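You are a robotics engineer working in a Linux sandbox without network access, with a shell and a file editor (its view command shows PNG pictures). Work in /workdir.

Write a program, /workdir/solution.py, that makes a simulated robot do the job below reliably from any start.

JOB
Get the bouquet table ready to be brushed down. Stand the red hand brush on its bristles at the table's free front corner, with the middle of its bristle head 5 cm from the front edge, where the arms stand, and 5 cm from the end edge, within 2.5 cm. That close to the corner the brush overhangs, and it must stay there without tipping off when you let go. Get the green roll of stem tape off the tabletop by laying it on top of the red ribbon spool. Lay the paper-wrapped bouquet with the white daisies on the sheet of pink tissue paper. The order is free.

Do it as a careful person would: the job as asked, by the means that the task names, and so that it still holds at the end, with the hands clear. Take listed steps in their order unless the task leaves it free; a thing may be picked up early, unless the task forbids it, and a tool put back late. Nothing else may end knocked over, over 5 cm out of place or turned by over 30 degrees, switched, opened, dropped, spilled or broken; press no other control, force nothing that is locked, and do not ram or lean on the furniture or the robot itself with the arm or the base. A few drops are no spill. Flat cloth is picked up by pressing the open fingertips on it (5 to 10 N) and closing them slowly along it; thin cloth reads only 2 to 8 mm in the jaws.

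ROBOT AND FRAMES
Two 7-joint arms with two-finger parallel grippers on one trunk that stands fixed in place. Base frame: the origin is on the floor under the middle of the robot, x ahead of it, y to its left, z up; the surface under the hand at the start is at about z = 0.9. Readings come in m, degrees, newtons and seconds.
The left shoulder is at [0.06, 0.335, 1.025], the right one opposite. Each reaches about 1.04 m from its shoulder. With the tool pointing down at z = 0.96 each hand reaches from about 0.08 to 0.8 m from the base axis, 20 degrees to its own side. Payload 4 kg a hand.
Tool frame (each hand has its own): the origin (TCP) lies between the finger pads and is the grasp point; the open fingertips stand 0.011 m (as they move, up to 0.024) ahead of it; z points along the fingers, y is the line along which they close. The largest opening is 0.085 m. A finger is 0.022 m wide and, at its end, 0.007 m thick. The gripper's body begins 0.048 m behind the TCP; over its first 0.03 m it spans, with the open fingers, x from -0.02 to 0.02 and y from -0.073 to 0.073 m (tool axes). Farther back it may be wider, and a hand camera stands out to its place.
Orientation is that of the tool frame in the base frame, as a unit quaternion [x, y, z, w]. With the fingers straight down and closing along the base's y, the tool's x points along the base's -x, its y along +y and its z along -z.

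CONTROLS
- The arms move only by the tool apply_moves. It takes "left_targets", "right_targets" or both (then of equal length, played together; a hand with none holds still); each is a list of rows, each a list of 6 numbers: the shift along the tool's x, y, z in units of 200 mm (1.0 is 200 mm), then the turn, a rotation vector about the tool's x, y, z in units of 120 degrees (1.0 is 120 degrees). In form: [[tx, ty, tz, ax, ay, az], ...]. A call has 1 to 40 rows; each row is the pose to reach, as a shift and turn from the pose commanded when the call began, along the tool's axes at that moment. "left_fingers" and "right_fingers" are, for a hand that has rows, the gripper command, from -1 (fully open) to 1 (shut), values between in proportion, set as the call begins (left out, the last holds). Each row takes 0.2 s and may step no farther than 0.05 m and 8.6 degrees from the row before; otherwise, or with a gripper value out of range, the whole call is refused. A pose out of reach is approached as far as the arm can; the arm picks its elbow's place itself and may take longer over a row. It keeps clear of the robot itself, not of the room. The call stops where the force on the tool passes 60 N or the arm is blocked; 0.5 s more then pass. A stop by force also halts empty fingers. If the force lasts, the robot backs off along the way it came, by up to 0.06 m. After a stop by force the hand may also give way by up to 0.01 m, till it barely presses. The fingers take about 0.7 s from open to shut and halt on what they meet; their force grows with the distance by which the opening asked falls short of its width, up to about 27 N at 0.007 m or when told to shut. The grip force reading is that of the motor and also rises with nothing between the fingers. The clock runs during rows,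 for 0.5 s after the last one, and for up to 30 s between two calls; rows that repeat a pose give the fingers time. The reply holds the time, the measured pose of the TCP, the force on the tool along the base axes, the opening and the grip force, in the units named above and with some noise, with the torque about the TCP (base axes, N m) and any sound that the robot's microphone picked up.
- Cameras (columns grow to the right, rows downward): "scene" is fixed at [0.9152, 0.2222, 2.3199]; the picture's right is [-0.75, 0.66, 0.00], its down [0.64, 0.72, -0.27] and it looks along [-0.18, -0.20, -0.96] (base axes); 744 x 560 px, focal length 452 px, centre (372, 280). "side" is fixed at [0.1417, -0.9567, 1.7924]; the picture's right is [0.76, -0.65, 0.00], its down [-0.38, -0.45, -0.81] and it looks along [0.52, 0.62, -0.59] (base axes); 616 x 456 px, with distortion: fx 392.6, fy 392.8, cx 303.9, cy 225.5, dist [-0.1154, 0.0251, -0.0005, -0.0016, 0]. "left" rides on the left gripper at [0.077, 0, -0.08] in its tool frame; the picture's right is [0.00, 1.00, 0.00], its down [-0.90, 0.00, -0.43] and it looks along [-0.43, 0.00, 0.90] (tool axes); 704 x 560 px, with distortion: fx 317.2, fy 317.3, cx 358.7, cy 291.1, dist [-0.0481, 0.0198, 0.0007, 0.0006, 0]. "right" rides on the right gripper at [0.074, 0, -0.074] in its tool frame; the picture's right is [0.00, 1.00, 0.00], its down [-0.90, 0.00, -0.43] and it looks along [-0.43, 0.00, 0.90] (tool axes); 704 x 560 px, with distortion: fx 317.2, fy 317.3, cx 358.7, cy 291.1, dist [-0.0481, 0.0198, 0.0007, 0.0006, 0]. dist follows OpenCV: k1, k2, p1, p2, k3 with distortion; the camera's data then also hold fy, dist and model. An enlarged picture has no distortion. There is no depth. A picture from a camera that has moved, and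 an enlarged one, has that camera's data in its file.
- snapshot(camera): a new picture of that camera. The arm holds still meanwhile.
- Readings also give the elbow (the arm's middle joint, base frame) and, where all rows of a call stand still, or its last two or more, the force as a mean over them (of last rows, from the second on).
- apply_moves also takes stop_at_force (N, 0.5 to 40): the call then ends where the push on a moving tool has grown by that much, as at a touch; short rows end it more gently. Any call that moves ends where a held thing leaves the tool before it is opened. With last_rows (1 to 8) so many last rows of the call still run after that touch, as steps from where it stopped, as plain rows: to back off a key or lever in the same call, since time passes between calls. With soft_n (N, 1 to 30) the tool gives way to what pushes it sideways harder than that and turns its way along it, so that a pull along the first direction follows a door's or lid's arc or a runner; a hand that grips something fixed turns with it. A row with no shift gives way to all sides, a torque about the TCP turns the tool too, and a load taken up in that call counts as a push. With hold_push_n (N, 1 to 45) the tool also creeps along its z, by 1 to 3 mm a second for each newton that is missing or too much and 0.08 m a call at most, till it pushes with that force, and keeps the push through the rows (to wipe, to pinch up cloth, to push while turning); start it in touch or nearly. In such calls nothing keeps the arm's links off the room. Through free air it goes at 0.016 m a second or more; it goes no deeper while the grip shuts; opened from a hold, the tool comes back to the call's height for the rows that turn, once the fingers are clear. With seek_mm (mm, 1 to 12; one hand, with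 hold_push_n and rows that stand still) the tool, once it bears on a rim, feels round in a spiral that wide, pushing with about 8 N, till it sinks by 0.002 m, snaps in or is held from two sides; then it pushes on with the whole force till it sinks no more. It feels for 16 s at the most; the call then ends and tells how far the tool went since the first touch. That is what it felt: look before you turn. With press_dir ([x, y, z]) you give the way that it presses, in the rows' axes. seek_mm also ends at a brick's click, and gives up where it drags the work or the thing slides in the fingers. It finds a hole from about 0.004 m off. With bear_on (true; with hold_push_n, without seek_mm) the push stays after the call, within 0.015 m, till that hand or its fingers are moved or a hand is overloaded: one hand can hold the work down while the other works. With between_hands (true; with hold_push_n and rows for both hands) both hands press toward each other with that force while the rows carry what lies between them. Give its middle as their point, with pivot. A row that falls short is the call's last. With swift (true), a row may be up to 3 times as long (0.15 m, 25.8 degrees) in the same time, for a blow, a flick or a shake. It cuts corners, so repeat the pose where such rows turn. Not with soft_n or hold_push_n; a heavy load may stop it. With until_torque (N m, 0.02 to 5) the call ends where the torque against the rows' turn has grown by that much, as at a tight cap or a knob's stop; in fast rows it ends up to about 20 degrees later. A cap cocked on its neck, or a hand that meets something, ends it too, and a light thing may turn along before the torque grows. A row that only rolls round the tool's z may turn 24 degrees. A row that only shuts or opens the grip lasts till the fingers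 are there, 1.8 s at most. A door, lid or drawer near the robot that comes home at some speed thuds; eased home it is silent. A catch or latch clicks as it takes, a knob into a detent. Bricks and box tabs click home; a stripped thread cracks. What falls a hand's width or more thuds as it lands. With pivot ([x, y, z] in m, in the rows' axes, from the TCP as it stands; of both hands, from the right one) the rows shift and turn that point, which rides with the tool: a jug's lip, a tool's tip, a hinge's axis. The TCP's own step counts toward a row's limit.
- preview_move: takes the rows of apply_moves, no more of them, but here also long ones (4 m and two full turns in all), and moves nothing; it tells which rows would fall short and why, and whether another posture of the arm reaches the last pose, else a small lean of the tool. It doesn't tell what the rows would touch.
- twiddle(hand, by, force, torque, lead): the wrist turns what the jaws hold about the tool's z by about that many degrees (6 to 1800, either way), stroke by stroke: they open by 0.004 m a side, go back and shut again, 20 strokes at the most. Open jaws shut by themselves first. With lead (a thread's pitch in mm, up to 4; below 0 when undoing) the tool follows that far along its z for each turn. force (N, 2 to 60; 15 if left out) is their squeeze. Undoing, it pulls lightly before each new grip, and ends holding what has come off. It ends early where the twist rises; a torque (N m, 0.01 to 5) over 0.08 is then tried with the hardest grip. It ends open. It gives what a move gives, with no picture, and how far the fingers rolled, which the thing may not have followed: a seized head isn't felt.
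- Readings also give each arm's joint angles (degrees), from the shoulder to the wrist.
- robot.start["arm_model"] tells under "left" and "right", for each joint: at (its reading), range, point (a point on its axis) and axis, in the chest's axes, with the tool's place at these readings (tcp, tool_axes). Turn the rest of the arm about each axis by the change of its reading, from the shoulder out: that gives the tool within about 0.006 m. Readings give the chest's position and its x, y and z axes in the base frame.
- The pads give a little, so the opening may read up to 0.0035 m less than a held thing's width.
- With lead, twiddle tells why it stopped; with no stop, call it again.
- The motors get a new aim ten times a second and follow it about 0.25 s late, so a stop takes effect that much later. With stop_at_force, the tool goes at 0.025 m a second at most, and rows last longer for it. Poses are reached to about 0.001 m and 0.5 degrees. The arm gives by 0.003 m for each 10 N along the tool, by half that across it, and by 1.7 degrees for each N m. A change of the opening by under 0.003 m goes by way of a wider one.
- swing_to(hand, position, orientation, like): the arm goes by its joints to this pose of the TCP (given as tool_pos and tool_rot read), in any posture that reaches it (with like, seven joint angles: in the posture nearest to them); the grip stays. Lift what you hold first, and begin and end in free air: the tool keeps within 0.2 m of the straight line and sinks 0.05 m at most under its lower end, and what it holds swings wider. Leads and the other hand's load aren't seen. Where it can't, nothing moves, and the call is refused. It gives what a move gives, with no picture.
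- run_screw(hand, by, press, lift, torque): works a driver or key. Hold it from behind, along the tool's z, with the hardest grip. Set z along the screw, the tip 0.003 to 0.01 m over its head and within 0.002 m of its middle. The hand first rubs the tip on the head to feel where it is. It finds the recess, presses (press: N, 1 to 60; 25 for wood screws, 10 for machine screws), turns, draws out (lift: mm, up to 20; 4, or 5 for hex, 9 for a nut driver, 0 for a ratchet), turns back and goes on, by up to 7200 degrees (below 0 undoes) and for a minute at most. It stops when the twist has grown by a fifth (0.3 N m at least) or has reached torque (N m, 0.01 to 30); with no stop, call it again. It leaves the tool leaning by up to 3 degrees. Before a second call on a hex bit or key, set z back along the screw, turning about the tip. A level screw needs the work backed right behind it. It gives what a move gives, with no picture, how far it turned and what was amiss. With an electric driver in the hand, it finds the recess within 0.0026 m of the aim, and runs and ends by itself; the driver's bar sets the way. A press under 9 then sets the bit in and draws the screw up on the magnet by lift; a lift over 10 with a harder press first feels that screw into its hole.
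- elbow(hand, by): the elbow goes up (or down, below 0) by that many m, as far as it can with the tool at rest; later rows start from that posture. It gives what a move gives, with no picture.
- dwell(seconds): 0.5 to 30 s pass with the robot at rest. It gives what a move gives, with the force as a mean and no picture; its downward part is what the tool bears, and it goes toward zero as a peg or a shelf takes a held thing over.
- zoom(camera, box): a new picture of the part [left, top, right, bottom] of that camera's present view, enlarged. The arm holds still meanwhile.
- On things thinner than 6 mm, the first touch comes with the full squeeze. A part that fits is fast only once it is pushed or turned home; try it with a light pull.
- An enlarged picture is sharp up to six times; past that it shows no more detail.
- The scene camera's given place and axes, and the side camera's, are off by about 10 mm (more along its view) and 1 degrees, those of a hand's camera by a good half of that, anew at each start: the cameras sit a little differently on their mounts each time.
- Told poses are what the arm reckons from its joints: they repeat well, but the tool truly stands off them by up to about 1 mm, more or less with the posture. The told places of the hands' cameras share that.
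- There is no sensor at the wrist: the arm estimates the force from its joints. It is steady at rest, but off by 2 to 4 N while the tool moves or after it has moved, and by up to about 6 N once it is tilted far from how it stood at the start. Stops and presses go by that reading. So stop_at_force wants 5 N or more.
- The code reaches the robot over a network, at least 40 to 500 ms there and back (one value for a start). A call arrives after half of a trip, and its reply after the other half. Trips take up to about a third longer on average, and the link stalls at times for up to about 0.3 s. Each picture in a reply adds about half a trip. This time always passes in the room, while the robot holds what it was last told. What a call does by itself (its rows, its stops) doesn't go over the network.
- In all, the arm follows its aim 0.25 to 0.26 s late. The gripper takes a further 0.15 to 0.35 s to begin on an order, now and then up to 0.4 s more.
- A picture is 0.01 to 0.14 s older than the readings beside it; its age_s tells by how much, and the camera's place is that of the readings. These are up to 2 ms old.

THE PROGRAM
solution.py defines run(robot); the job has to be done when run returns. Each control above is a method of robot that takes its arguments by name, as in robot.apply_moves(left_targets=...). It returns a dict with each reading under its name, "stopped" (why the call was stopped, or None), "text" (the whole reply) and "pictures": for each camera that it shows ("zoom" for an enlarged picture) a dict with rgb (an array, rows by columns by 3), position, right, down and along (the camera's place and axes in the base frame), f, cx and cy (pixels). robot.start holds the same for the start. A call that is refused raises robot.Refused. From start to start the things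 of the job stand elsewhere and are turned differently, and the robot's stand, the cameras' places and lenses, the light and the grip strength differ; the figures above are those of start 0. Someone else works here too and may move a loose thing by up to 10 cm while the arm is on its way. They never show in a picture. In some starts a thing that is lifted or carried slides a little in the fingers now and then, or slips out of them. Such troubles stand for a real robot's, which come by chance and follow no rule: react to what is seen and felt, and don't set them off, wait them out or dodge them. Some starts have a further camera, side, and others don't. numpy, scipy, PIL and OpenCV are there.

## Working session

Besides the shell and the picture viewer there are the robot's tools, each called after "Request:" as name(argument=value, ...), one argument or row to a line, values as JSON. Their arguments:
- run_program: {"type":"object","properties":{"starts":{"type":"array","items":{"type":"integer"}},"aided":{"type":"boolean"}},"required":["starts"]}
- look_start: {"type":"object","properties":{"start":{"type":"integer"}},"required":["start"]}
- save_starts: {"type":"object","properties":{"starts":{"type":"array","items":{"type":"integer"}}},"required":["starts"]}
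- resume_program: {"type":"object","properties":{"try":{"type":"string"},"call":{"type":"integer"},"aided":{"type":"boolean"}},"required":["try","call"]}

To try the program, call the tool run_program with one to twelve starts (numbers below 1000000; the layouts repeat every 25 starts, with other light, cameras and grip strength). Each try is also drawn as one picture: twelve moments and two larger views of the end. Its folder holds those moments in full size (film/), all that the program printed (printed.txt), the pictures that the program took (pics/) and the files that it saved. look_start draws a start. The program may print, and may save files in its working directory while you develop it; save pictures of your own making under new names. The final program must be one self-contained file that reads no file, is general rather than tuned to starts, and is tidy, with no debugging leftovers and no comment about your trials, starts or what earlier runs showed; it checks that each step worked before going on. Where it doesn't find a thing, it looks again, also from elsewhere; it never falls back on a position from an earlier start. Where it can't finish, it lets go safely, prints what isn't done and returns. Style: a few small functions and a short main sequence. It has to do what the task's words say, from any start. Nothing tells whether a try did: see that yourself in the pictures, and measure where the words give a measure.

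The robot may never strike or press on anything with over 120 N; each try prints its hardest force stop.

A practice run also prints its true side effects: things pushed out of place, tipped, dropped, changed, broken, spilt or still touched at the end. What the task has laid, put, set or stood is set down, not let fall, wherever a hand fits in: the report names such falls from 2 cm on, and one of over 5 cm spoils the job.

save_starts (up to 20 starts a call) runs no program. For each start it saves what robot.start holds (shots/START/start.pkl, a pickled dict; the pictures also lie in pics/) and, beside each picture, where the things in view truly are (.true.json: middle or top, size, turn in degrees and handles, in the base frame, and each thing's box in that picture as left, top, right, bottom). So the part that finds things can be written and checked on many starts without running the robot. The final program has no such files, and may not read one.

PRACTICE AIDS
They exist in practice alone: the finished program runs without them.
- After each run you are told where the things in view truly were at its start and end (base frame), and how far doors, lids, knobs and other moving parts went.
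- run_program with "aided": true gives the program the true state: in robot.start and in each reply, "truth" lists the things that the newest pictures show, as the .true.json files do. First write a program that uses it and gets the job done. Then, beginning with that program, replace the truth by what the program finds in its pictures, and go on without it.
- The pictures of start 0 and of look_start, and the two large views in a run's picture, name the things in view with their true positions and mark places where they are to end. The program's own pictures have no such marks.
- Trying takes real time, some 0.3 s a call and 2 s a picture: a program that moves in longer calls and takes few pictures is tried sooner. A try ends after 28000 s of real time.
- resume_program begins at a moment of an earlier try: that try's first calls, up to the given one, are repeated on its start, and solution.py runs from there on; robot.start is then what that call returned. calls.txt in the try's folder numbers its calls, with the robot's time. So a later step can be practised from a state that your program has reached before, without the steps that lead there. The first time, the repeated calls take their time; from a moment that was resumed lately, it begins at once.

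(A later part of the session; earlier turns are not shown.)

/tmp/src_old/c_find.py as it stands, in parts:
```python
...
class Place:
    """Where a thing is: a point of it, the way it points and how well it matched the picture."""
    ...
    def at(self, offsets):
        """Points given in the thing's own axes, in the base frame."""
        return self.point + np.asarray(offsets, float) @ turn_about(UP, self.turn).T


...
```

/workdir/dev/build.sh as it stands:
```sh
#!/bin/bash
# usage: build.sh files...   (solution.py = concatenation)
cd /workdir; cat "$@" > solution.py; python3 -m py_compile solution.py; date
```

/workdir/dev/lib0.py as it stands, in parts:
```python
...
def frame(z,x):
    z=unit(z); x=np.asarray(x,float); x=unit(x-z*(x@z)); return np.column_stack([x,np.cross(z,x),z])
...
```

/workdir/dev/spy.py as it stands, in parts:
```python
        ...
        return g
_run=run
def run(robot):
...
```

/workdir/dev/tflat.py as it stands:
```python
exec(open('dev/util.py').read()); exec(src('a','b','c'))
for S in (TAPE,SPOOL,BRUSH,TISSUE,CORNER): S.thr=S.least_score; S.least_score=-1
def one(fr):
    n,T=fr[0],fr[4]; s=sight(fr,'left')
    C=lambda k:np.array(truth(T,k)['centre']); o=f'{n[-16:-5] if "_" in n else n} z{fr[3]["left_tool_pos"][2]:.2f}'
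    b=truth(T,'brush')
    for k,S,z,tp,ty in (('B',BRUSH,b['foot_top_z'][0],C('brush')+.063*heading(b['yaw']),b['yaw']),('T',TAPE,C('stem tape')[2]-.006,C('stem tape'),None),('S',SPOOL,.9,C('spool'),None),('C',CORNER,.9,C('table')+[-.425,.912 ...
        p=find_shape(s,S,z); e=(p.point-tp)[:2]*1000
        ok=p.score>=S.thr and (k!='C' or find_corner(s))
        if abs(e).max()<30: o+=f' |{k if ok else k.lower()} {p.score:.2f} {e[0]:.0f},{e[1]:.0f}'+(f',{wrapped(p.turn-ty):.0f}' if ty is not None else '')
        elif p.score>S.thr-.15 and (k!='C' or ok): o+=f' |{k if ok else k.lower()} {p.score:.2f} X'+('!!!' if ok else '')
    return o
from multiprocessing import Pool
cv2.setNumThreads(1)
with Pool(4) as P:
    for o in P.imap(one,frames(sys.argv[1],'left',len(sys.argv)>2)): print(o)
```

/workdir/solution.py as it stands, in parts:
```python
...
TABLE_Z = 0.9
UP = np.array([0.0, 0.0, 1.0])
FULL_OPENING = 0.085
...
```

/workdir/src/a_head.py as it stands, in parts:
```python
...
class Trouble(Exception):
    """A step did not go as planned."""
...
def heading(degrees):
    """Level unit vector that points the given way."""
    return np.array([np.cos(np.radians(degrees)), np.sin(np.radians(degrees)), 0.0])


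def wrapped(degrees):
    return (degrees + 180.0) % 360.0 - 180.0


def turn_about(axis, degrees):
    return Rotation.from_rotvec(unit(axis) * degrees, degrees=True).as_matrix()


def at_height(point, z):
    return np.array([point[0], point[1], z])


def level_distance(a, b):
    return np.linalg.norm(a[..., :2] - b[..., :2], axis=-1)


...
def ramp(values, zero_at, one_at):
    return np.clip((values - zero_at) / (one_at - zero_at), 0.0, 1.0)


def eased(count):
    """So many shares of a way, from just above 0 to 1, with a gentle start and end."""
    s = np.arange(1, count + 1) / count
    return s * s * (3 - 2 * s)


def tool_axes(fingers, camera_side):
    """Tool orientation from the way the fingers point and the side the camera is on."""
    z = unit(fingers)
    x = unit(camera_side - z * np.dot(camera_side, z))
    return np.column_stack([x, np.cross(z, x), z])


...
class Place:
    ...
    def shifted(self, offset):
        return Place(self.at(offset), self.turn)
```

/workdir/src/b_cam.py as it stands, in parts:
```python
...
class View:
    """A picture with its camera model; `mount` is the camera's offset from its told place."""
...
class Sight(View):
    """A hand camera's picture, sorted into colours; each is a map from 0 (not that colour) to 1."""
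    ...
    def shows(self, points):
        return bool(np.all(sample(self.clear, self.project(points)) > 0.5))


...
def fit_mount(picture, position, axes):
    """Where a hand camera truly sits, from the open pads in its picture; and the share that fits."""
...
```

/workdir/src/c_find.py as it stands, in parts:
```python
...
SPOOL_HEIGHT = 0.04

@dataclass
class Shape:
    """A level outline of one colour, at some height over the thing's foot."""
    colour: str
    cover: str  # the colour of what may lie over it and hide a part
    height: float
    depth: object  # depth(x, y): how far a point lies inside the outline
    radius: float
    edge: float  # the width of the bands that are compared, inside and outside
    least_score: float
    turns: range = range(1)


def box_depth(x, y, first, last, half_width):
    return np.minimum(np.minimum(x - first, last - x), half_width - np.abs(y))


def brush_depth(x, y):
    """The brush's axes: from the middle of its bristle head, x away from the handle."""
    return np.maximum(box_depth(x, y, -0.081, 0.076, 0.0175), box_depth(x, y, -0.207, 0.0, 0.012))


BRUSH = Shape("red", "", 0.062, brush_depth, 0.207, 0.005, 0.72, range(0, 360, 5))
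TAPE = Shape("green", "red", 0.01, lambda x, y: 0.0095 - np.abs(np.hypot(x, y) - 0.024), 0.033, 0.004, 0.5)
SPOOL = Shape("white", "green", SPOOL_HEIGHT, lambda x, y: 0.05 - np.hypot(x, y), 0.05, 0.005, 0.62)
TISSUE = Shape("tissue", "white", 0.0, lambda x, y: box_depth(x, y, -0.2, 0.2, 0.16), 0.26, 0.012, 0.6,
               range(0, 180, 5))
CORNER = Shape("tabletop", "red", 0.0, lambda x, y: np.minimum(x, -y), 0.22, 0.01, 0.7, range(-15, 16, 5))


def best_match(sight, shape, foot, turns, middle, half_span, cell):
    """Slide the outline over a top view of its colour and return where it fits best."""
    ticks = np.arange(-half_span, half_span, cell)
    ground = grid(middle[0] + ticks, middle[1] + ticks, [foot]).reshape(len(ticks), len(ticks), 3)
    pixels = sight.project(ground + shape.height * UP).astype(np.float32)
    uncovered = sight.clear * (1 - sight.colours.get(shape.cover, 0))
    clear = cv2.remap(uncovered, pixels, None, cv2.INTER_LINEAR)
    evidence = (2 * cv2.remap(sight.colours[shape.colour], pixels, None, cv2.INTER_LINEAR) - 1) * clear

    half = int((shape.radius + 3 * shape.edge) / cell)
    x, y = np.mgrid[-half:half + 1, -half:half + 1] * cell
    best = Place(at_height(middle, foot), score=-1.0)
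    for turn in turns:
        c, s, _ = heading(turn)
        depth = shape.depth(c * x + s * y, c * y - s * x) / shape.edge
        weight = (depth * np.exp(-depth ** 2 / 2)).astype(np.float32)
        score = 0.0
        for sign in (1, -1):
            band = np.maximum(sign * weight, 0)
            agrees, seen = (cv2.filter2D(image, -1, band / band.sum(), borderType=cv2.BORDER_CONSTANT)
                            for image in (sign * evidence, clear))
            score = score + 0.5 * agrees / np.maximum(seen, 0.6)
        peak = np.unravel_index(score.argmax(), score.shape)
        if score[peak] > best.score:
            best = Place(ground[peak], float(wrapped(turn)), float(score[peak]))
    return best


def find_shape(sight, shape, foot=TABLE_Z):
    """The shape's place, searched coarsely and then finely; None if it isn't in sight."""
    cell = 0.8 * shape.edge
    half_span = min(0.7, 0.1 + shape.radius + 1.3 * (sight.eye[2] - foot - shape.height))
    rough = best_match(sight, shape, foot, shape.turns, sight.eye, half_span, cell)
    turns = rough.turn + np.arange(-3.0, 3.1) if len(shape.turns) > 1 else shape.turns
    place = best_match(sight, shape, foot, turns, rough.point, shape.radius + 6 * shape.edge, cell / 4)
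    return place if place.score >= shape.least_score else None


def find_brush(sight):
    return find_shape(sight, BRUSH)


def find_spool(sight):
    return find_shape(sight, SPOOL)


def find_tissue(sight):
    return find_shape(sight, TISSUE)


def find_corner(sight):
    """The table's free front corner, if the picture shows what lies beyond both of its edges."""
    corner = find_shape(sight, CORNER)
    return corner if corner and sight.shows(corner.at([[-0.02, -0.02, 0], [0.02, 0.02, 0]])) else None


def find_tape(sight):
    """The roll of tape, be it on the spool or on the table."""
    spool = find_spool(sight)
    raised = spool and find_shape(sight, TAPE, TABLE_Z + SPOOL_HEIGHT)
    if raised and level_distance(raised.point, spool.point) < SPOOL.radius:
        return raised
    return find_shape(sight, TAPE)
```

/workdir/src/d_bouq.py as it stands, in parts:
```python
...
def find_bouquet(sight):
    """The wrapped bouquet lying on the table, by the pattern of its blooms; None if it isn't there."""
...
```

```bash
cd /workdir && python3 - <<'E'
s=open('src/c_find.py').read()
a=s.index('@dataclass'); b=s.index('def best_match')
s=s[:a]+'''@dataclass
class Shape:
    """A level outline of one colour, in a thing's own axes."""
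    colour: str
    cover: str  # the colour of what may lie over it and hide a part
    height: float  # over the thing's foot
    depth: object  # depth(x, y): how far a point lies inside the outline
    radius: float
    edge: float  # the width of the bands inside and outside the outline that are compared
    least_score: float
    turns: range = range(1)
    landmarks: tuple = ((0, 0),)  # a match counts only if these points are in the picture


def box_depth(x, y, first, last, half_width):
    return np.minimum(np.minimum(x - first, last - x), half_width - np.abs(y))


# The brush's axes: from under the middle of its bristle head, x away from the handle.
BRUSH = Shape(
    "red", cover="", height=0.062, radius=0.207, edge=0.005, least_score=0.75,
    depth=lambda x, y: np.maximum(box_depth(x, y, -0.081, 0.076, 0.0175), box_depth(x, y, -0.207, 0.0, 0.012)),
    turns=range(0, 360, 5), landmarks=((0.06, 0), (-0.09, 0)))
TAPE = Shape(
    "green", cover="red", height=0.01, radius=0.033, edge=0.004, least_score=0.5,
    depth=lambda x, y: 0.0095 - np.abs(np.hypot(x, y) - 0.024),
    landmarks=((0.02, 0), (-0.02, 0), (0, 0.02), (0, -0.02)))
SPOOL = Shape(
    "white", cover="green", height=SPOOL_HEIGHT, radius=0.05, edge=0.005, least_score=0.62,
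    depth=lambda x, y: 0.05 - np.hypot(x, y))
TISSUE = Shape(
    "tissue", cover="white", height=0.0, radius=0.26, edge=0.012, least_score=0.6,
    depth=lambda x, y: box_depth(x, y, -0.2, 0.2, 0.16),
    turns=range(0, 180, 5), landmarks=((0.2, 0), (-0.2, 0), (0, 0.16), (0, -0.16)))
CORNER = Shape(
    "tabletop", cover="red", height=0.0, radius=0.22, edge=0.01, least_score=0.7,
    depth=lambda x, y: np.minimum(x, -y),
    turns=range(-15, 16, 5), landmarks=((-0.02, -0.02), (0.02, 0.02)))


'''+s[b:]
s=s.replace('''    return place if place.score >= shape.least_score else None
''','''    in_sight = sight.shows(place.at([(x, y, shape.height) for x, y in shape.landmarks]))
    return place if in_sight and place.score >= shape.least_score else None
''')
a=s.index('def find_corner'); b=s.index('def find_tape')
s=s[:a]+'''def find_corner(sight):
    return find_shape(sight, CORNER)


'''+s[b:]
open('src/c_find.py','w').write(s)
t=open('dev/tflat.py').read()
t=t.replace("S.thr=S.least_score; S.least_score=-1","S.thr=S.least_score").replace("p=find_shape(s,S,z);","p=find_shape(s,replace(S,least_score=-1),z)\n        if not p: continue\n       ").replace(" and (k!='C' or find_corner(s))","").replace(" and (k!='C' or ok)","")
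open('dev/tflat.py','w').write(t)
E
cat > src/e_arm.py <<'E'


# ---------------------------------------------------------------- arms

FREE_AIR_Z = 1.25  # above everything on the table
EASY_POSTURE = [0, 10, 0, 70, 0, 90, 0]  # elbow up, wrist in mid-range
TOUCH_N = 7


class Arm:
    """One arm with its gripper and hand camera, driven in the base frame."""

    def __init__(self, robot, side):
        self.robot, self.side = robot, side
        self.reading = robot.start
        self.mount, self.mount_fit = np.zeros(6), 0.0
        picture = robot.start["pictures"][side]
        self.camera_offset = self.axes.T @ (View(picture).eye - self.position)
        self.calibrate(picture)

    @property
    def position(self):
        return np.array(self.reading[f"{self.side}_tool_pos"], float)

    @property
    def axes(self):
        return Rotation.from_quat(self.reading[f"{self.side}_tool_rot"]).as_matrix()

    @property
    def width(self):
        return self.reading[f"{self.side}_grip_width"]

    def calibrate(self, picture):
        if self.mount_fit < 0.85 and self.width > FULL_OPENING - 0.001:
            mount, fit = fit_mount(picture, self.position, self.axes)
            if fit > max(self.mount_fit, 0.5):
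                self.mount, self.mount_fit = mount, fit

    def look(self):
        picture = self.robot.snapshot(camera=self.side)["pictures"][self.side]
        self.calibrate(picture)
        return Sight(picture, self.mount, self.position, self.axes, self.width)

    def set_opening(self, width):
        self.reading = self.robot.apply_moves(**{f"{self.side}_targets": [[0.0] * 6] * 2,
                                                 f"{self.side}_fingers": 1 - 2 * width / FULL_OPENING})

    def line(self, position, axes, speed):
        """Poses, one to a row, on the straight way to this pose at that mean speed."""
        here, start = self.position, self.axes
        turn = Rotation.from_matrix(start.T @ axes).as_rotvec()
        rows = max(np.linalg.norm(position - here) / (0.2 * speed), np.degrees(np.linalg.norm(turn)) / 5.4)
        return [(here + s * (position - here), start @ Rotation.from_rotvec(s * turn).as_matrix())
                for s in eased(int(rows) + 1)]

    def play(self, poses, **options):
        """Go through the poses; gives the reason if the robot stopped on the way."""
        for first in range(0, len(poses), 40):
            here, start = self.position, self.axes
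            options[f"{self.side}_targets"] = [
                np.r_[start.T @ (position - here) / 0.2,
                      Rotation.from_matrix(start.T @ axes).as_rotvec(degrees=True) / 120].tolist()
                for position, axes in poses[first:first + 40]]
            self.reading = self.robot.apply_moves(**options)
            if self.reading["stopped"]:
                break
        return self.reading["stopped"]

    def follow(self, poses):
        """Go through the poses and make sure that the last one is reached."""
        stopped = self.play(poses)
        if stopped or np.linalg.norm(self.position - poses[-1][0]) > 0.01:
            raise Trouble(stopped or f"the {self.side} hand does not reach that far")

    def move(self, position, axes, speed=0.12):
        self.follow(self.line(position, axes, speed))

    def feel(self, position, axes):
        """Creep toward a pose; True if the hand, or what it holds, touches something first."""
        return bool(self.play(self.line(position, axes, speed=0.014), stop_at_force=TOUCH_N))

    def withdraw(self, distance):
        self.play(self.line(self.position - distance * self.axes[:, 2], self.axes, speed=0.07))

    def aim(self, eye, target):
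        """Bring the camera through free air to `eye`, with `target` amid the clear part of its picture."""
        if self.position[2] < FREE_AIR_Z:
            self.play(self.line(at_height(self.position, FREE_AIR_Z), self.axes, speed=0.12))
        if self.width < FULL_OPENING - 0.003:
            self.set_opening(FULL_OPENING)
        gaze = np.subtract(target, eye)
        axes = tool_axes(gaze, at_height(gaze, 0.0))
        axes = turn_about(axes[:, 1], 9) @ axes
        position = eye - axes @ self.camera_offset
        if np.linalg.norm(position - self.position) > 0.005:
            self.reading = self.robot.swing_to(hand=self.side, position=position.tolist(), like=EASY_POSTURE,
                                               orientation=Rotation.from_matrix(axes).as_quat().tolist())
E
cat > src/f_room.py <<'E'


# ---------------------------------------------------------------- keeping clear

# The room that things take up, as upright cylinders in their own axes: x, y, bottom, height, radius.
BULK = {
    "brush": [(x, 0, 0, 0.065, 0.02) for x in np.arange(-0.06, 0.07, 0.02)]
    + [(x, 0, 0.05, 0.028, 0.014) for x in np.arange(-0.195, -0.07, 0.015)],
    "tape": [(0, 0, 0, 0.013, 0.033)],
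    "spool": [(0, 0, 0, SPOOL_HEIGHT, 0.05)],
    "bouquet": [(-0.12, 0, 0, 0.26, 0.14), (-0.12, 0, 0.07, 0.13, 0.2), (0.03, 0, 0, 0.18, 0.11),
                (0.13, 0, 0, 0.11, 0.06), (0.21, 0, 0, 0.08, 0.04)],
}
# The open hand round the tape, its camera toward x: fingertips, links, body and camera.
HAND_ROUND_TAPE = ([(0, y, 0, 0.04, 0.012) for y in (-0.044, 0.044)]
                   + [(0, y, 0.04, 0.03, 0.016) for y in (-0.055, 0.055)]
                   + [(0, y, 0.066, 0.1, 0.022) for y in (-0.055, -0.028, 0, 0.028, 0.055)]
                   + [(x, 0, 0.085, 0.1, 0.025) for x in (0.035, 0.07)])


def cylinders(place, bulk):
    """A thing's bulk in the base frame."""
    bulk = np.array(bulk, float)
    return np.c_[place.at(bulk[:, :3]), bulk[:, 3:]]


def obstacles(table, but):
    """The bulk of all that was found on the table but the one thing."""
    return np.vstack([np.empty((0, 5))] + [cylinders(table[name], bulk) for name, bulk in BULK.items()
                                           if name in table and name != but])


def spacing(own, others):
    """For each pair of cylinders: the level gap, and how far the other's top is above the own bottom."""
    own = own[:, None]
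    return level_distance(own, others) - own[..., 4] - others[:, 4], others[:, 2] + others[:, 3] - own[..., 2]


def roomiest(places, bulk, others, plenty, headroom=0.004):
    """The first of these places with plenty of room, or else the one with most; None if none is free."""
    def room(place):
        gaps, overlaps = spacing(cylinders(place, bulk), others)
        return gaps[overlaps > -headroom].min(initial=plenty)

    best = max(places, key=room)
    return best if room(best) > 0 else None
E
cat > src/g_hand.py <<'E'


# ---------------------------------------------------------------- handling things

@dataclass
class Grip:
    """How a thing is taken and carried; point and axes are the tool's pose in the thing's own axes."""
    point: tuple
    axes: np.ndarray
    standoffs: tuple  # how far back along the fingers the hand halts to look
    opening: float
    widths: tuple  # the range that the jaws read with the thing in them
    lift: float
    bulk: list

    def pose(self, place, standoff=0.0):
        axes = turn_about(UP, place.turn) @ self.axes
        return place.at(self.point) - standoff * axes[:, 2], axes


FROM_ABOVE = tool_axes(-UP, heading(0))
# The brush is held by its head where it balances, the tape across its outside, and the bouquet
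# by the top of its paper's rim, from which it hangs level.
BRUSH_GRIP = Grip((-0.038, 0, 0.07), FROM_ABOVE, standoffs=(0.13, 0.045), opening=0.06,
                  widths=(0.031, 0.041), lift=0.025, bulk=BULK["brush"])
TAPE_GRIP = Grip((0, 0, 0.02), FROM_ABOVE, standoffs=(0.1, 0.03), opening=FULL_OPENING,
                 widths=(0.06, 0.07), lift=0.02, bulk=BULK["tape"] + HAND_ROUND_TAPE)
BOUQUET_GRIP = Grip((-0.0954, 0.0122, 0.2484), tool_axes([0.809, 0, -0.588], heading(-90)),
                    standoffs=(0.14, 0.07), opening=0.028, widths=(0.003, 0.014), lift=0.035,
                    bulk=BULK["bouquet"])


def home_in(arm, grip, locate, place, standoffs):
    """Near a thing by stages, looking at each, and begin anew if it has moved; gives its place."""
    for _ in range(5):
        for standoff in standoffs:
            arm.move(*grip.pose(place, standoff))
            seen = locate()
            if not seen or level_distance(seen.at(grip.point), place.at(grip.point)) > 0.012:
                break
            if standoff == standoffs[0]:
                place = seen
        else:
            return place
        arm.withdraw(grip.standoffs[0] - standoff + 0.04)
        place = locate()
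        if not place:
            break
    raise Trouble("what the hand made for is not where it was")


@contextmanager
def holding(arm, grip, place):
    """Grip a thing. However the carrying ends, it is then set down and let go, and the hand backs off."""
    try:
        if arm.feel(*grip.pose(place)):
            raise Trouble("the fingers touched something on their way in")
        arm.set_opening(0.0)
        if not grip.widths[0] < arm.width < grip.widths[1]:
            raise Trouble(f"the jaws read {arm.width:.3f} m, so they missed")
        try:
            yield
        finally:
            if arm.width > 0.002:
                arm.feel(at_height(arm.position, TABLE_Z + grip.point[2] - 0.007), arm.axes)
    finally:
        arm.set_opening(grip.opening)
        arm.withdraw(grip.standoffs[0])


def carry(arm, grip, start, goal, others):
    """Lift the held thing just clear of what lies on its way, and bring it over the goal."""
    first, last = at_height(start.point, TABLE_Z), at_height(goal.point, TABLE_Z)
    turn = wrapped(goal.turn - start.turn)
    rows = max(min(level_distance(first, last) / 0.012, 39), abs(turn) / 3)
    course = [Place(first + s * (last - first), start.turn + turn * ramp(s, 0.15, 0.75))
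              for s in (0.0, *eased(int(rows) + 1))]
    gaps, overlaps = spacing(np.vstack([cylinders(place, grip.bulk) for place in course]), others)
    lift = (overlaps[gaps < 0.01] + 0.014).max(initial=grip.lift)
    poses = [grip.pose(place.shifted(lift * UP)) for place in course]
    arm.move(*poses[0], speed=0.04)
    arm.follow(poses[1:])
    if arm.width < grip.widths[0] / 2:
        raise Trouble("the thing has left the fingers")
E
cat > src/h_job.py <<'E'


# ---------------------------------------------------------------- the job

BRUSH_SPOT = (0.05, -0.05, 0.0)  # from the corner
BOUQUET_MIDDLE = np.array([-0.035, 0.0, 0.0])  # it is wider and heavier at the flowers' end

FINDERS = {
    "left": {"corner": find_corner, "brush": find_brush, "tape": find_tape, "spool": find_spool,
             "tissue": find_tissue},
    "right": {"bouquet": find_bouquet},
}
VIEWPOINTS = {  # where a hand's camera goes and what it looks at
    "left": [((0.31, 0.42, 1.45), (0.44, 0.42, 0.9)), ((0.40, 0.32, 1.40), (0.44, -0.04, 0.9)),
             ((0.25, 0.55, 1.38), (0.31, 0.55, 0.9)), ((0.50, 0.35, 1.38), (0.62, 0.35, 0.9)),
             ((0.26, 0.22, 1.38), (0.33, 0.22, 0.9))],
    "right": [((0.45, -0.45, 1.45), (0.80, -0.48, 1.0)), ((0.42, -0.50, 1.40), (0.47, -0.12, 1.0)),
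              ((0.40, -0.58, 1.40), (0.65, -0.30, 1.0)), ((0.60, -0.48, 1.40), (0.90, -0.50, 1.0))],
}


def survey(*arms):
    """Find the things of the job, from one viewpoint after another till none is missing."""
    table = {}
    for arm in arms:
        for eye, target in VIEWPOINTS[arm.side]:
            missing = {name: find for name, find in FINDERS[arm.side].items() if name not in table}
            if not missing:
                break
            try:
                arm.aim(eye, target)
            except arm.robot.Refused:
                continue
            sight = arm.look()
            table.update({name: place for name, find in missing.items() if (place := find(sight))})
    return table


def brush_stands(table):
    return level_distance(table["brush"].point, table["corner"].at(BRUSH_SPOT)) < 0.015


def stand_brush(left, right, table):
    """The handle is to point in over the table, where its weight can't tip the brush off."""
    others = obstacles(table, but="brush")

    def goal_at(corner):
        return corner and roomiest([Place(corner.at(BRUSH_SPOT), corner.turn + 135 + turn)
                                    for turn in (0, -10, 10, -20, 20, -30, 30)],
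                                   BULK["brush"], others, plenty=0.15, headroom=0.1)

    goal, grip = goal_at(table["corner"]), BRUSH_GRIP
    if not goal:
        raise Trouble("the corner is not free")
    goal = home_in(left, grip, lambda: goal_at(find_corner(left.look())), goal, grip.standoffs[:1])
    if goal.turn + wrapped(table["brush"].turn - goal.turn) > 180:  # beyond the wrist's range
        grip = replace(grip, axes=turn_about(UP, 180) @ grip.axes)
    brush = home_in(left, grip, lambda: find_brush(left.look()), table["brush"], grip.standoffs)
    with holding(left, grip, brush):
        carry(left, grip, brush, goal, others)


def tape_lies(table):
    tape, spool = table["tape"].point, table["spool"].point
    return tape[2] > TABLE_Z and level_distance(tape, spool) < 0.017


def lay_tape(left, right, table):
    """The tape is round, so the hand is turned whichever way leaves it room."""
    others, grip = obstacles(table, but="tape"), TAPE_GRIP

    def with_room(place, rise=0.0):
        return place and roomiest([Place(place.point + rise * UP, turn)
                                   for turn in sorted(range(-90, 91, 15), key=abs)],
                                  HAND_ROUND_TAPE, others, plenty=0.015)

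    on_top = SPOOL_HEIGHT + 0.014
    tape, goal = with_room(table["tape"]), with_room(table["spool"], on_top)
    if not tape or not goal:
        if {"brush", "corner"} <= table.keys():
            stand_brush(left, right, table)  # anew, with its handle out of the way
        raise Trouble("there was no room for the hand")
    tape = home_in(left, grip, lambda: with_room(find_tape(left.look())), tape, grip.standoffs)
    with holding(left, grip, tape):
        carry(left, grip, tape, goal, others)
        home_in(left, grip, lambda: with_room(find_spool(left.look()), on_top), goal, standoffs=[0.0])


def bouquet_lies(table):
    return level_distance(table["bouquet"].at(BOUQUET_MIDDLE), table["tissue"].point) < 0.04


def lay_bouquet(left, right, table):
    """The bouquet goes along the sheet, which the left camera watches from beyond the stems."""
    others, grip = obstacles(table, but="bouquet"), BOUQUET_GRIP

    def goal_on(tissue):
        if not tissue:
            raise Trouble("the tissue is out of sight")
        along = (tissue.turn + 60) % 180 - 60
        goal = roomiest([Place(tissue.point, along + turn).shifted(-BOUQUET_MIDDLE)
                         for turn in (0, 10, -10, 20, -20, -30, -40)], grip.bulk, others, plenty=0.02)
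        if not goal:
            raise Trouble("the tissue is not free")
        return goal

    goal = goal_on(table["tissue"])
    left.aim(table["tissue"].point + [-0.04, 0.36, 0.5], table["tissue"].point)
    bouquet = home_in(right, grip, lambda: find_bouquet(right.look()), table["bouquet"], grip.standoffs)
    with holding(right, grip, bouquet):
        carry(right, grip, bouquet, goal, others)
        carry(right, grip, goal, goal_on(find_tissue(left.look())), others)


@dataclass
class Step:
    aim: str
    things: tuple
    holds: object
    do: object
    tries: int = 0

    def unseen(self, table):
        return " and the ".join(name for name in self.things if name not in table)


def run(robot):
    left, right = Arm(robot, "left"), Arm(robot, "right")
    steps = [Step("stand the brush at the corner", ("brush", "corner"), brush_stands, stand_brush),
             Step("lay the tape on the spool", ("tape", "spool"), tape_lies, lay_tape),
             Step("lay the bouquet on the tissue", ("bouquet", "tissue"), bouquet_lies, lay_bouquet)]
    while True:
        table = survey(right, left)
        undone = [step for step in steps if step.unseen(table) or not step.holds(table)]
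        step = min(undone, key=lambda step: step.tries // 3, default=None)  # three tries in a row each
        if not step or step.tries == 6:
            break
        step.tries += 1
        try:
            if step.unseen(table):
                raise Trouble(f"no sight of the {step.unseen(table)}")
            step.do(left, right, table)
        except (Trouble, robot.Refused) as trouble:
            print(f"Trying to {step.aim}: {trouble}")
    for step in undone:
        print(f"Not done: {step.aim}.")
E
python3 - <<'E'
s=open('/workdir/src/g_hand.py').read()
s=s.replace('''def holding(arm, grip, place):
    """Grip a thing. However the carrying ends, it is then set down and let go, and the hand backs off."""
    try:
''','''def holding(arm, grip, find, place):
    """Grip a thing. However the carrying ends, it is then set down and let go, and the hand backs off."""
    arm.set_opening(grip.opening)
    place = home_in(arm, grip, find, place, grip.standoffs)
    try:
''').replace("            yield\n","            yield place\n").replace("locate, place, standoffs","find, place, standoffs").replace("locate()","find(arm.look())")
open('/workdir/src/g_hand.py','w').write(s)
s=open('/workdir/src/h_job.py').read()
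s=s.replace("lambda: goal_at(find_corner(left.look()))","lambda sight: goal_at(find_corner(sight))")
s=s.replace('''    brush = home_in(left, grip, lambda: find_brush(left.look()), table["brush"], grip.standoffs)
    with holding(left, grip, brush):''','''    with holding(left, grip, find_brush, table["brush"]) as brush:''')
s=s.replace('''    tape = home_in(left, grip, lambda: with_room(find_tape(left.look())), tape, grip.standoffs)
    with holding(left, grip, tape):''','''    with holding(left, grip, lambda sight: with_room(find_tape(sight)), tape) as tape:''')
s=s.replace("lambda: with_room(find_spool(left.look()), on_top)","lambda sight: with_room(find_spool(sight), on_top)")
s=s.replace('''    bouquet = home_in(right, grip, lambda: find_bouquet(right.look()), table["bouquet"], grip.standoffs)
    with holding(right, grip, bouquet):''','''    with holding(right, grip, find_bouquet, table["bouquet"]) as bouquet:''')
open('/workdir/src/h_job.py','w').write(s)
s=open('/workdir/dev/spy.py').read()
s=s.replace("_run=run","""def _wrap(name):
    f=globals()[name]
    def g(sight,*a):
        p=f(sight,*a)
        SPY.p('   find',a[0].colour if a else 'bouquet',p and (p.point.round(3).tolist(),round(p.turn),round(p.score,2)))
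        return p
    globals()[name]=g
_wrap('find_shape'); _wrap('find_bouquet'); FINDERS['right']['bouquet']=find_bouquet
_run=run""")
open('/workdir/dev/spy.py','w').write(s)
E
dev/build.sh src/*.py dev/spy.py; python3 --version; python3 dev/tflat.py '005_start[0]' 1 | cut -c1-120
```

```text
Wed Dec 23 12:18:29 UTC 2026
Python 3.13.15
shots/0 z1.15 |B 0.82 X!!! |T 0.87 -2,-1 |S 0.93 -2,-2 |C 0.99 -0,-2,0
shots/1 z1.18 |B 0.78 -3,-1,2 |T 0.97 2,1 |S 0.97 4,1
shots/2 z1.24 |T 0.97 1,2 |S 0.96 3,4 |C 0.91 -2,4,0
shots/3 z1.15 |B 0.95 -4,-1,1 |T 0.92 -0,0 |S 0.97 -1,0
shots/4 z1.22 |B 0.92 -4,-0,2 |T 0.96 2,1 |S 0.95 2,2 |C 0.98 1,2,0
shots/5 z1.17 |B 0.94 -2,-1,1 |T 0.95 -1,1 |S 0.96 -0,-0
shots/6 z1.21 |B 0.91 -3,-2,2 |T 0.97 2,1 |S 0.97 2,1 |C 0.93 -0,1,0
shots/7 z1.15 |B 0.95 -2,-1,1 |T 0.91 -1,-0 |S 0.92 0,-2
shots/8 z1.14 |B 0.94 -1,-3,0 |S 0.97 -0,-2
shots/9 z1.15 |B 0.94 -2,-3,1 |T 0.95 -0,-0 |S 0.96 1,-0
shots/10 z1.14 |T 0.98 -1,1 |S 0.97 -3,3 |C 0.98 -4,1,0
shots/11 z1.15 |B 0.96 -3,-2,0 |T 0.82 -4,-4 |S 0.95 -2,-3
shots/12 z1.15 |B 0.90 -2,-4,1 |S 0.96 1,0 |C 0.82 X!!!
start0/p002 z1.33 |B 0.94 0,2,1 |T 0.95 2,3 |s 0.49 X |C 0.99 2,5,0
start0/p006 z1.10 |B 0.94 1,1,-1 |T 0.77 -2,2
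start0/p009 z1.01 |B 0.95 1,6,-1
start0/p015 z0.99 |C 0.92 -0,4,0
start0/p020 z1.10 |B 0.94 1,-0,-1 |T 0.64 -6,13 |C 0.94 -3,4,0
start0/p022 z1.33 |B 0.92 3,1,0 |T 0.95 2,4 |s 0.51 X |C 0.96 1,6,0
start0/p024 z1.02 |T 0.98 -0,2
start0/p026 z0.95 |T 0.96 -1,1
start0/p031 z1.01 |T 0.91 -1,1 |S 0.99 0,2
start0/p033 z0.97 |T 0.90 -2,1 |S 0.77 1,1
start0/p037 z1.06 |T 0.97 -1,2 |S 0.99 2,2
start0/p039 z1.33 |B 0.92 3,1,0 |C 0.96 1,6,0
start0/p054 z1.31 |T 0.88 6,-1 |S 0.96 7,-1 |P 0.96 4,0,0
start0/p060 z1.31 |T 0.88 6,-1 |S 0.96 7,0 |P 0.95 7,0,0
```

Request:
run_program(
  starts=[1,7,10,8],
  aided=true,
)

```text
start 1: the program ran to its end; ended at 308 s after 118 calls; force stops 0; side effects: none; picture: runs/006_start1/film.png
truly, at the start (base frame, m): hand brush middle [0.49, 0.389, 0.939], turned 90.0 degrees; bouquet table middle [0.685, -0.31, 0.45], turned -90.0 degrees; stem tape middle [0.377, 0.211, 0.906], turned -97.0 degrees; new ribbon spool middle [0.589, 0.339, 0.92], turned 149.0 degrees; wrapped daisy bouquet middle [0.926, -0.509, 1.028], turned -90.0 degrees; tissue paper middle [0.47, -0.05, 0.9], its own corners [[0.31, 0.15, 0.9], [0.31, -0.25, 0.9], [0.63, -0.25, 0.9], [0.63, 0.15, 0.9]], 100% lying open
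truly, at the end (base frame, m): hand brush middle [0.49, 0.389, 0.939], turned 90.0 degrees; bouquet table middle [0.685, -0.31, 0.45], turned -90.0 degrees; stem tape middle [0.584, 0.341, 0.946], turned -95.0 degrees; new ribbon spool middle [0.589, 0.339, 0.92], turned 149.0 degrees; wrapped daisy bouquet middle [0.464, -0.002, 1.031], turned 7.0 degrees; tissue paper middle [0.47, -0.05, 0.9], its own corners [[0.31, 0.15, 0.9], [0.31, -0.25, 0.9], [0.63, -0.25, 0.9], [0.63, 0.15, 0.9]], 100% lying open
Trying to stand the brush at the corner: the left hand does not reach that far
Trying to stand the brush at the corner: the left hand does not reach that far
Trying to stand the brush at the corner: the left hand does not reach that far
Trying to stand the brush at the corner: the left hand does not reach that far
Trying to stand the brush at the corner: the left hand does not reach that far
Trying to stand the brush at the corner: the left hand does not reach that far
Not done: stand the brush at the corner.

start 7: the program ran to its end; ended at 223 s after 84 calls; force stops 0; side effects: none; picture: runs/006_start7/film.png
truly, at the start (base frame, m): hand brush middle [0.39, 0.389, 0.939], turned 90.0 degrees; bouquet table middle [0.585, -0.31, 0.45], turned -90.0 degrees; stem tape middle [0.316, 0.302, 0.906], turned -95.0 degrees; new ribbon spool middle [0.486, 0.534, 0.92], turned -91.0 degrees; wrapped daisy bouquet middle [0.826, -0.509, 1.028], turned -90.0 degrees; tissue paper middle [0.37, -0.05, 0.9], its own corners [[0.21, 0.15, 0.9], [0.21, -0.25, 0.9], [0.53, -0.25, 0.9], [0.53, 0.15, 0.9]], 100% lying open; box lid middle [0.67, 0.48, 0.972], turned -78.0 degrees; gift box middle [0.67, 0.48, 0.936], turned -78.0 degrees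; tape dispenser middle [0.65, 0.25, 0.936], turned -75.0 degrees
truly, at the end (base frame, m): hand brush middle [0.26, 0.519, 0.939], turned 145.0 degrees; bouquet table middle [0.585, -0.31, 0.45], turned -90.0 degrees; stem tape middle [0.488, 0.535, 0.946], turned -96.0 degrees; new ribbon spool middle [0.486, 0.534, 0.92], turned -91.0 degrees; wrapped daisy bouquet middle [0.369, -0.014, 1.031], turned 2.0 degrees; tissue paper middle [0.37, -0.05, 0.9], its own corners [[0.21, 0.15, 0.9], [0.21, -0.25, 0.9], [0.53, -0.25, 0.9], [0.53, 0.15, 0.9]], 100% lying open; white petal middle [0.502, -0.676, 0.901], turned -172.0 degrees
truly, parts that move: leaf shine spray trigger turns from 0 (shut) to 20 (open) degrees: -0 at the start, -0 to -0 on the way, -0 at the end

start 10: the program ran to its end; ended at 262 s after 94 calls; force stops 0; side effects: none; picture: runs/006_start10/film.png
truly, at the start (base frame, m): hand brush middle [0.54, 0.389, 0.939], turned 90.0 degrees; bouquet table middle [0.735, -0.31, 0.45], turned -90.0 degrees; stem tape middle [0.366, 0.32, 0.906], turned -115.0 degrees; new ribbon spool middle [0.623, 0.472, 0.92], turned -92.0 degrees; wrapped daisy bouquet middle [0.976, -0.508, 1.028], turned -90.0 degrees; tissue paper middle [0.52, -0.05, 0.9], its own corners [[0.36, 0.15, 0.9], [0.36, -0.25, 0.9], [0.68, -0.25, 0.9], [0.68, 0.15, 0.9]], 100% lying open
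truly, at the end (base frame, m): hand brush middle [0.54, 0.389, 0.939], turned 90.0 degrees; bouquet table middle [0.735, -0.31, 0.45], turned -90.0 degrees; stem tape middle [0.624, 0.475, 0.946], turned -116.0 degrees; new ribbon spool middle [0.623, 0.472, 0.92], turned -92.0 degrees; wrapped daisy bouquet middle [0.516, -0.014, 1.031], turned 10.0 degrees; tissue paper middle [0.52, -0.05, 0.9], its own corners [[0.36, 0.15, 0.9], [0.36, -0.25, 0.9], [0.68, -0.25, 0.9], [0.68, 0.15, 0.9]], 100% lying open
Trying to stand the brush at the corner: the left hand does not reach that far
Trying to stand the brush at the corner: the left hand does not reach that far
Trying to stand the brush at the corner: the left hand does not reach that far
Trying to stand the brush at the corner: the left hand does not reach that far
Trying to stand the brush at the corner: the left hand does not reach that far
Trying to stand the brush at the corner: the left hand does not reach that far
Not done: stand the brush at the corner.

start 8: the program ran to its end; ended at 364 s after 133 calls; force stops 0; side effects: none; picture: runs/006_start8/film.png
truly, at the start (base frame, m): hand brush middle [0.39, 0.389, 0.939], turned 90.0 degrees; bouquet table middle [0.585, -0.31, 0.45], turned -90.0 degrees; stem tape middle [0.222, 0.278, 0.906], turned -152.0 degrees; new ribbon spool middle [0.504, 0.311, 0.92], turned -166.0 degrees; wrapped daisy bouquet middle [0.826, -0.509, 1.028], turned -90.0 degrees; tissue paper middle [0.37, -0.05, 0.9], its own corners [[0.21, 0.15, 0.9], [0.21, -0.25, 0.9], [0.53, -0.25, 0.9], [0.53, 0.15, 0.9]], 100% lying open; box lid middle [0.67, 0.48, 0.972], turned -78.0 degrees; gift box middle [0.67, 0.48, 0.936], turned -78.0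 degrees; tape dispenser middle [0.65, 0.25, 0.936], turned -75.0 degrees
truly, at the end (base frame, m): hand brush middle [0.39, 0.389, 0.939], turned 90.0 degrees; bouquet table middle [0.585, -0.31, 0.45], turned -90.0 degrees; stem tape middle [0.503, 0.313, 0.946], turned -152.0 degrees; new ribbon spool middle [0.504, 0.311, 0.92], turned -166.0 degrees; wrapped daisy bouquet middle [0.364, -0.007, 1.031], turned 8.0 degrees; tissue paper middle [0.37, -0.05, 0.9], its own corners [[0.21, 0.15, 0.9], [0.21, -0.25, 0.9], [0.53, -0.25, 0.9], [0.53, 0.15, 0.9]], 100% lying open; white petal middle [0.502, -0.676, 0.901], turned -172.0 degrees; box lid middle [0.67, 0.48, 0.972], turned -78.0 degrees
Trying to stand the brush at the corner: the left hand does not reach that far
Trying to stand the brush at the corner: the left hand does not reach that far
Trying to stand the brush at the corner: the left hand does not reach that far
Trying to stand the brush at the corner: the left hand does not reach that far
Trying to stand the brush at the corner: the left hand does not reach that far
Trying to stand the brush at the corner: the left hand does not reach that far
Not done: stand the brush at the corner.
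```

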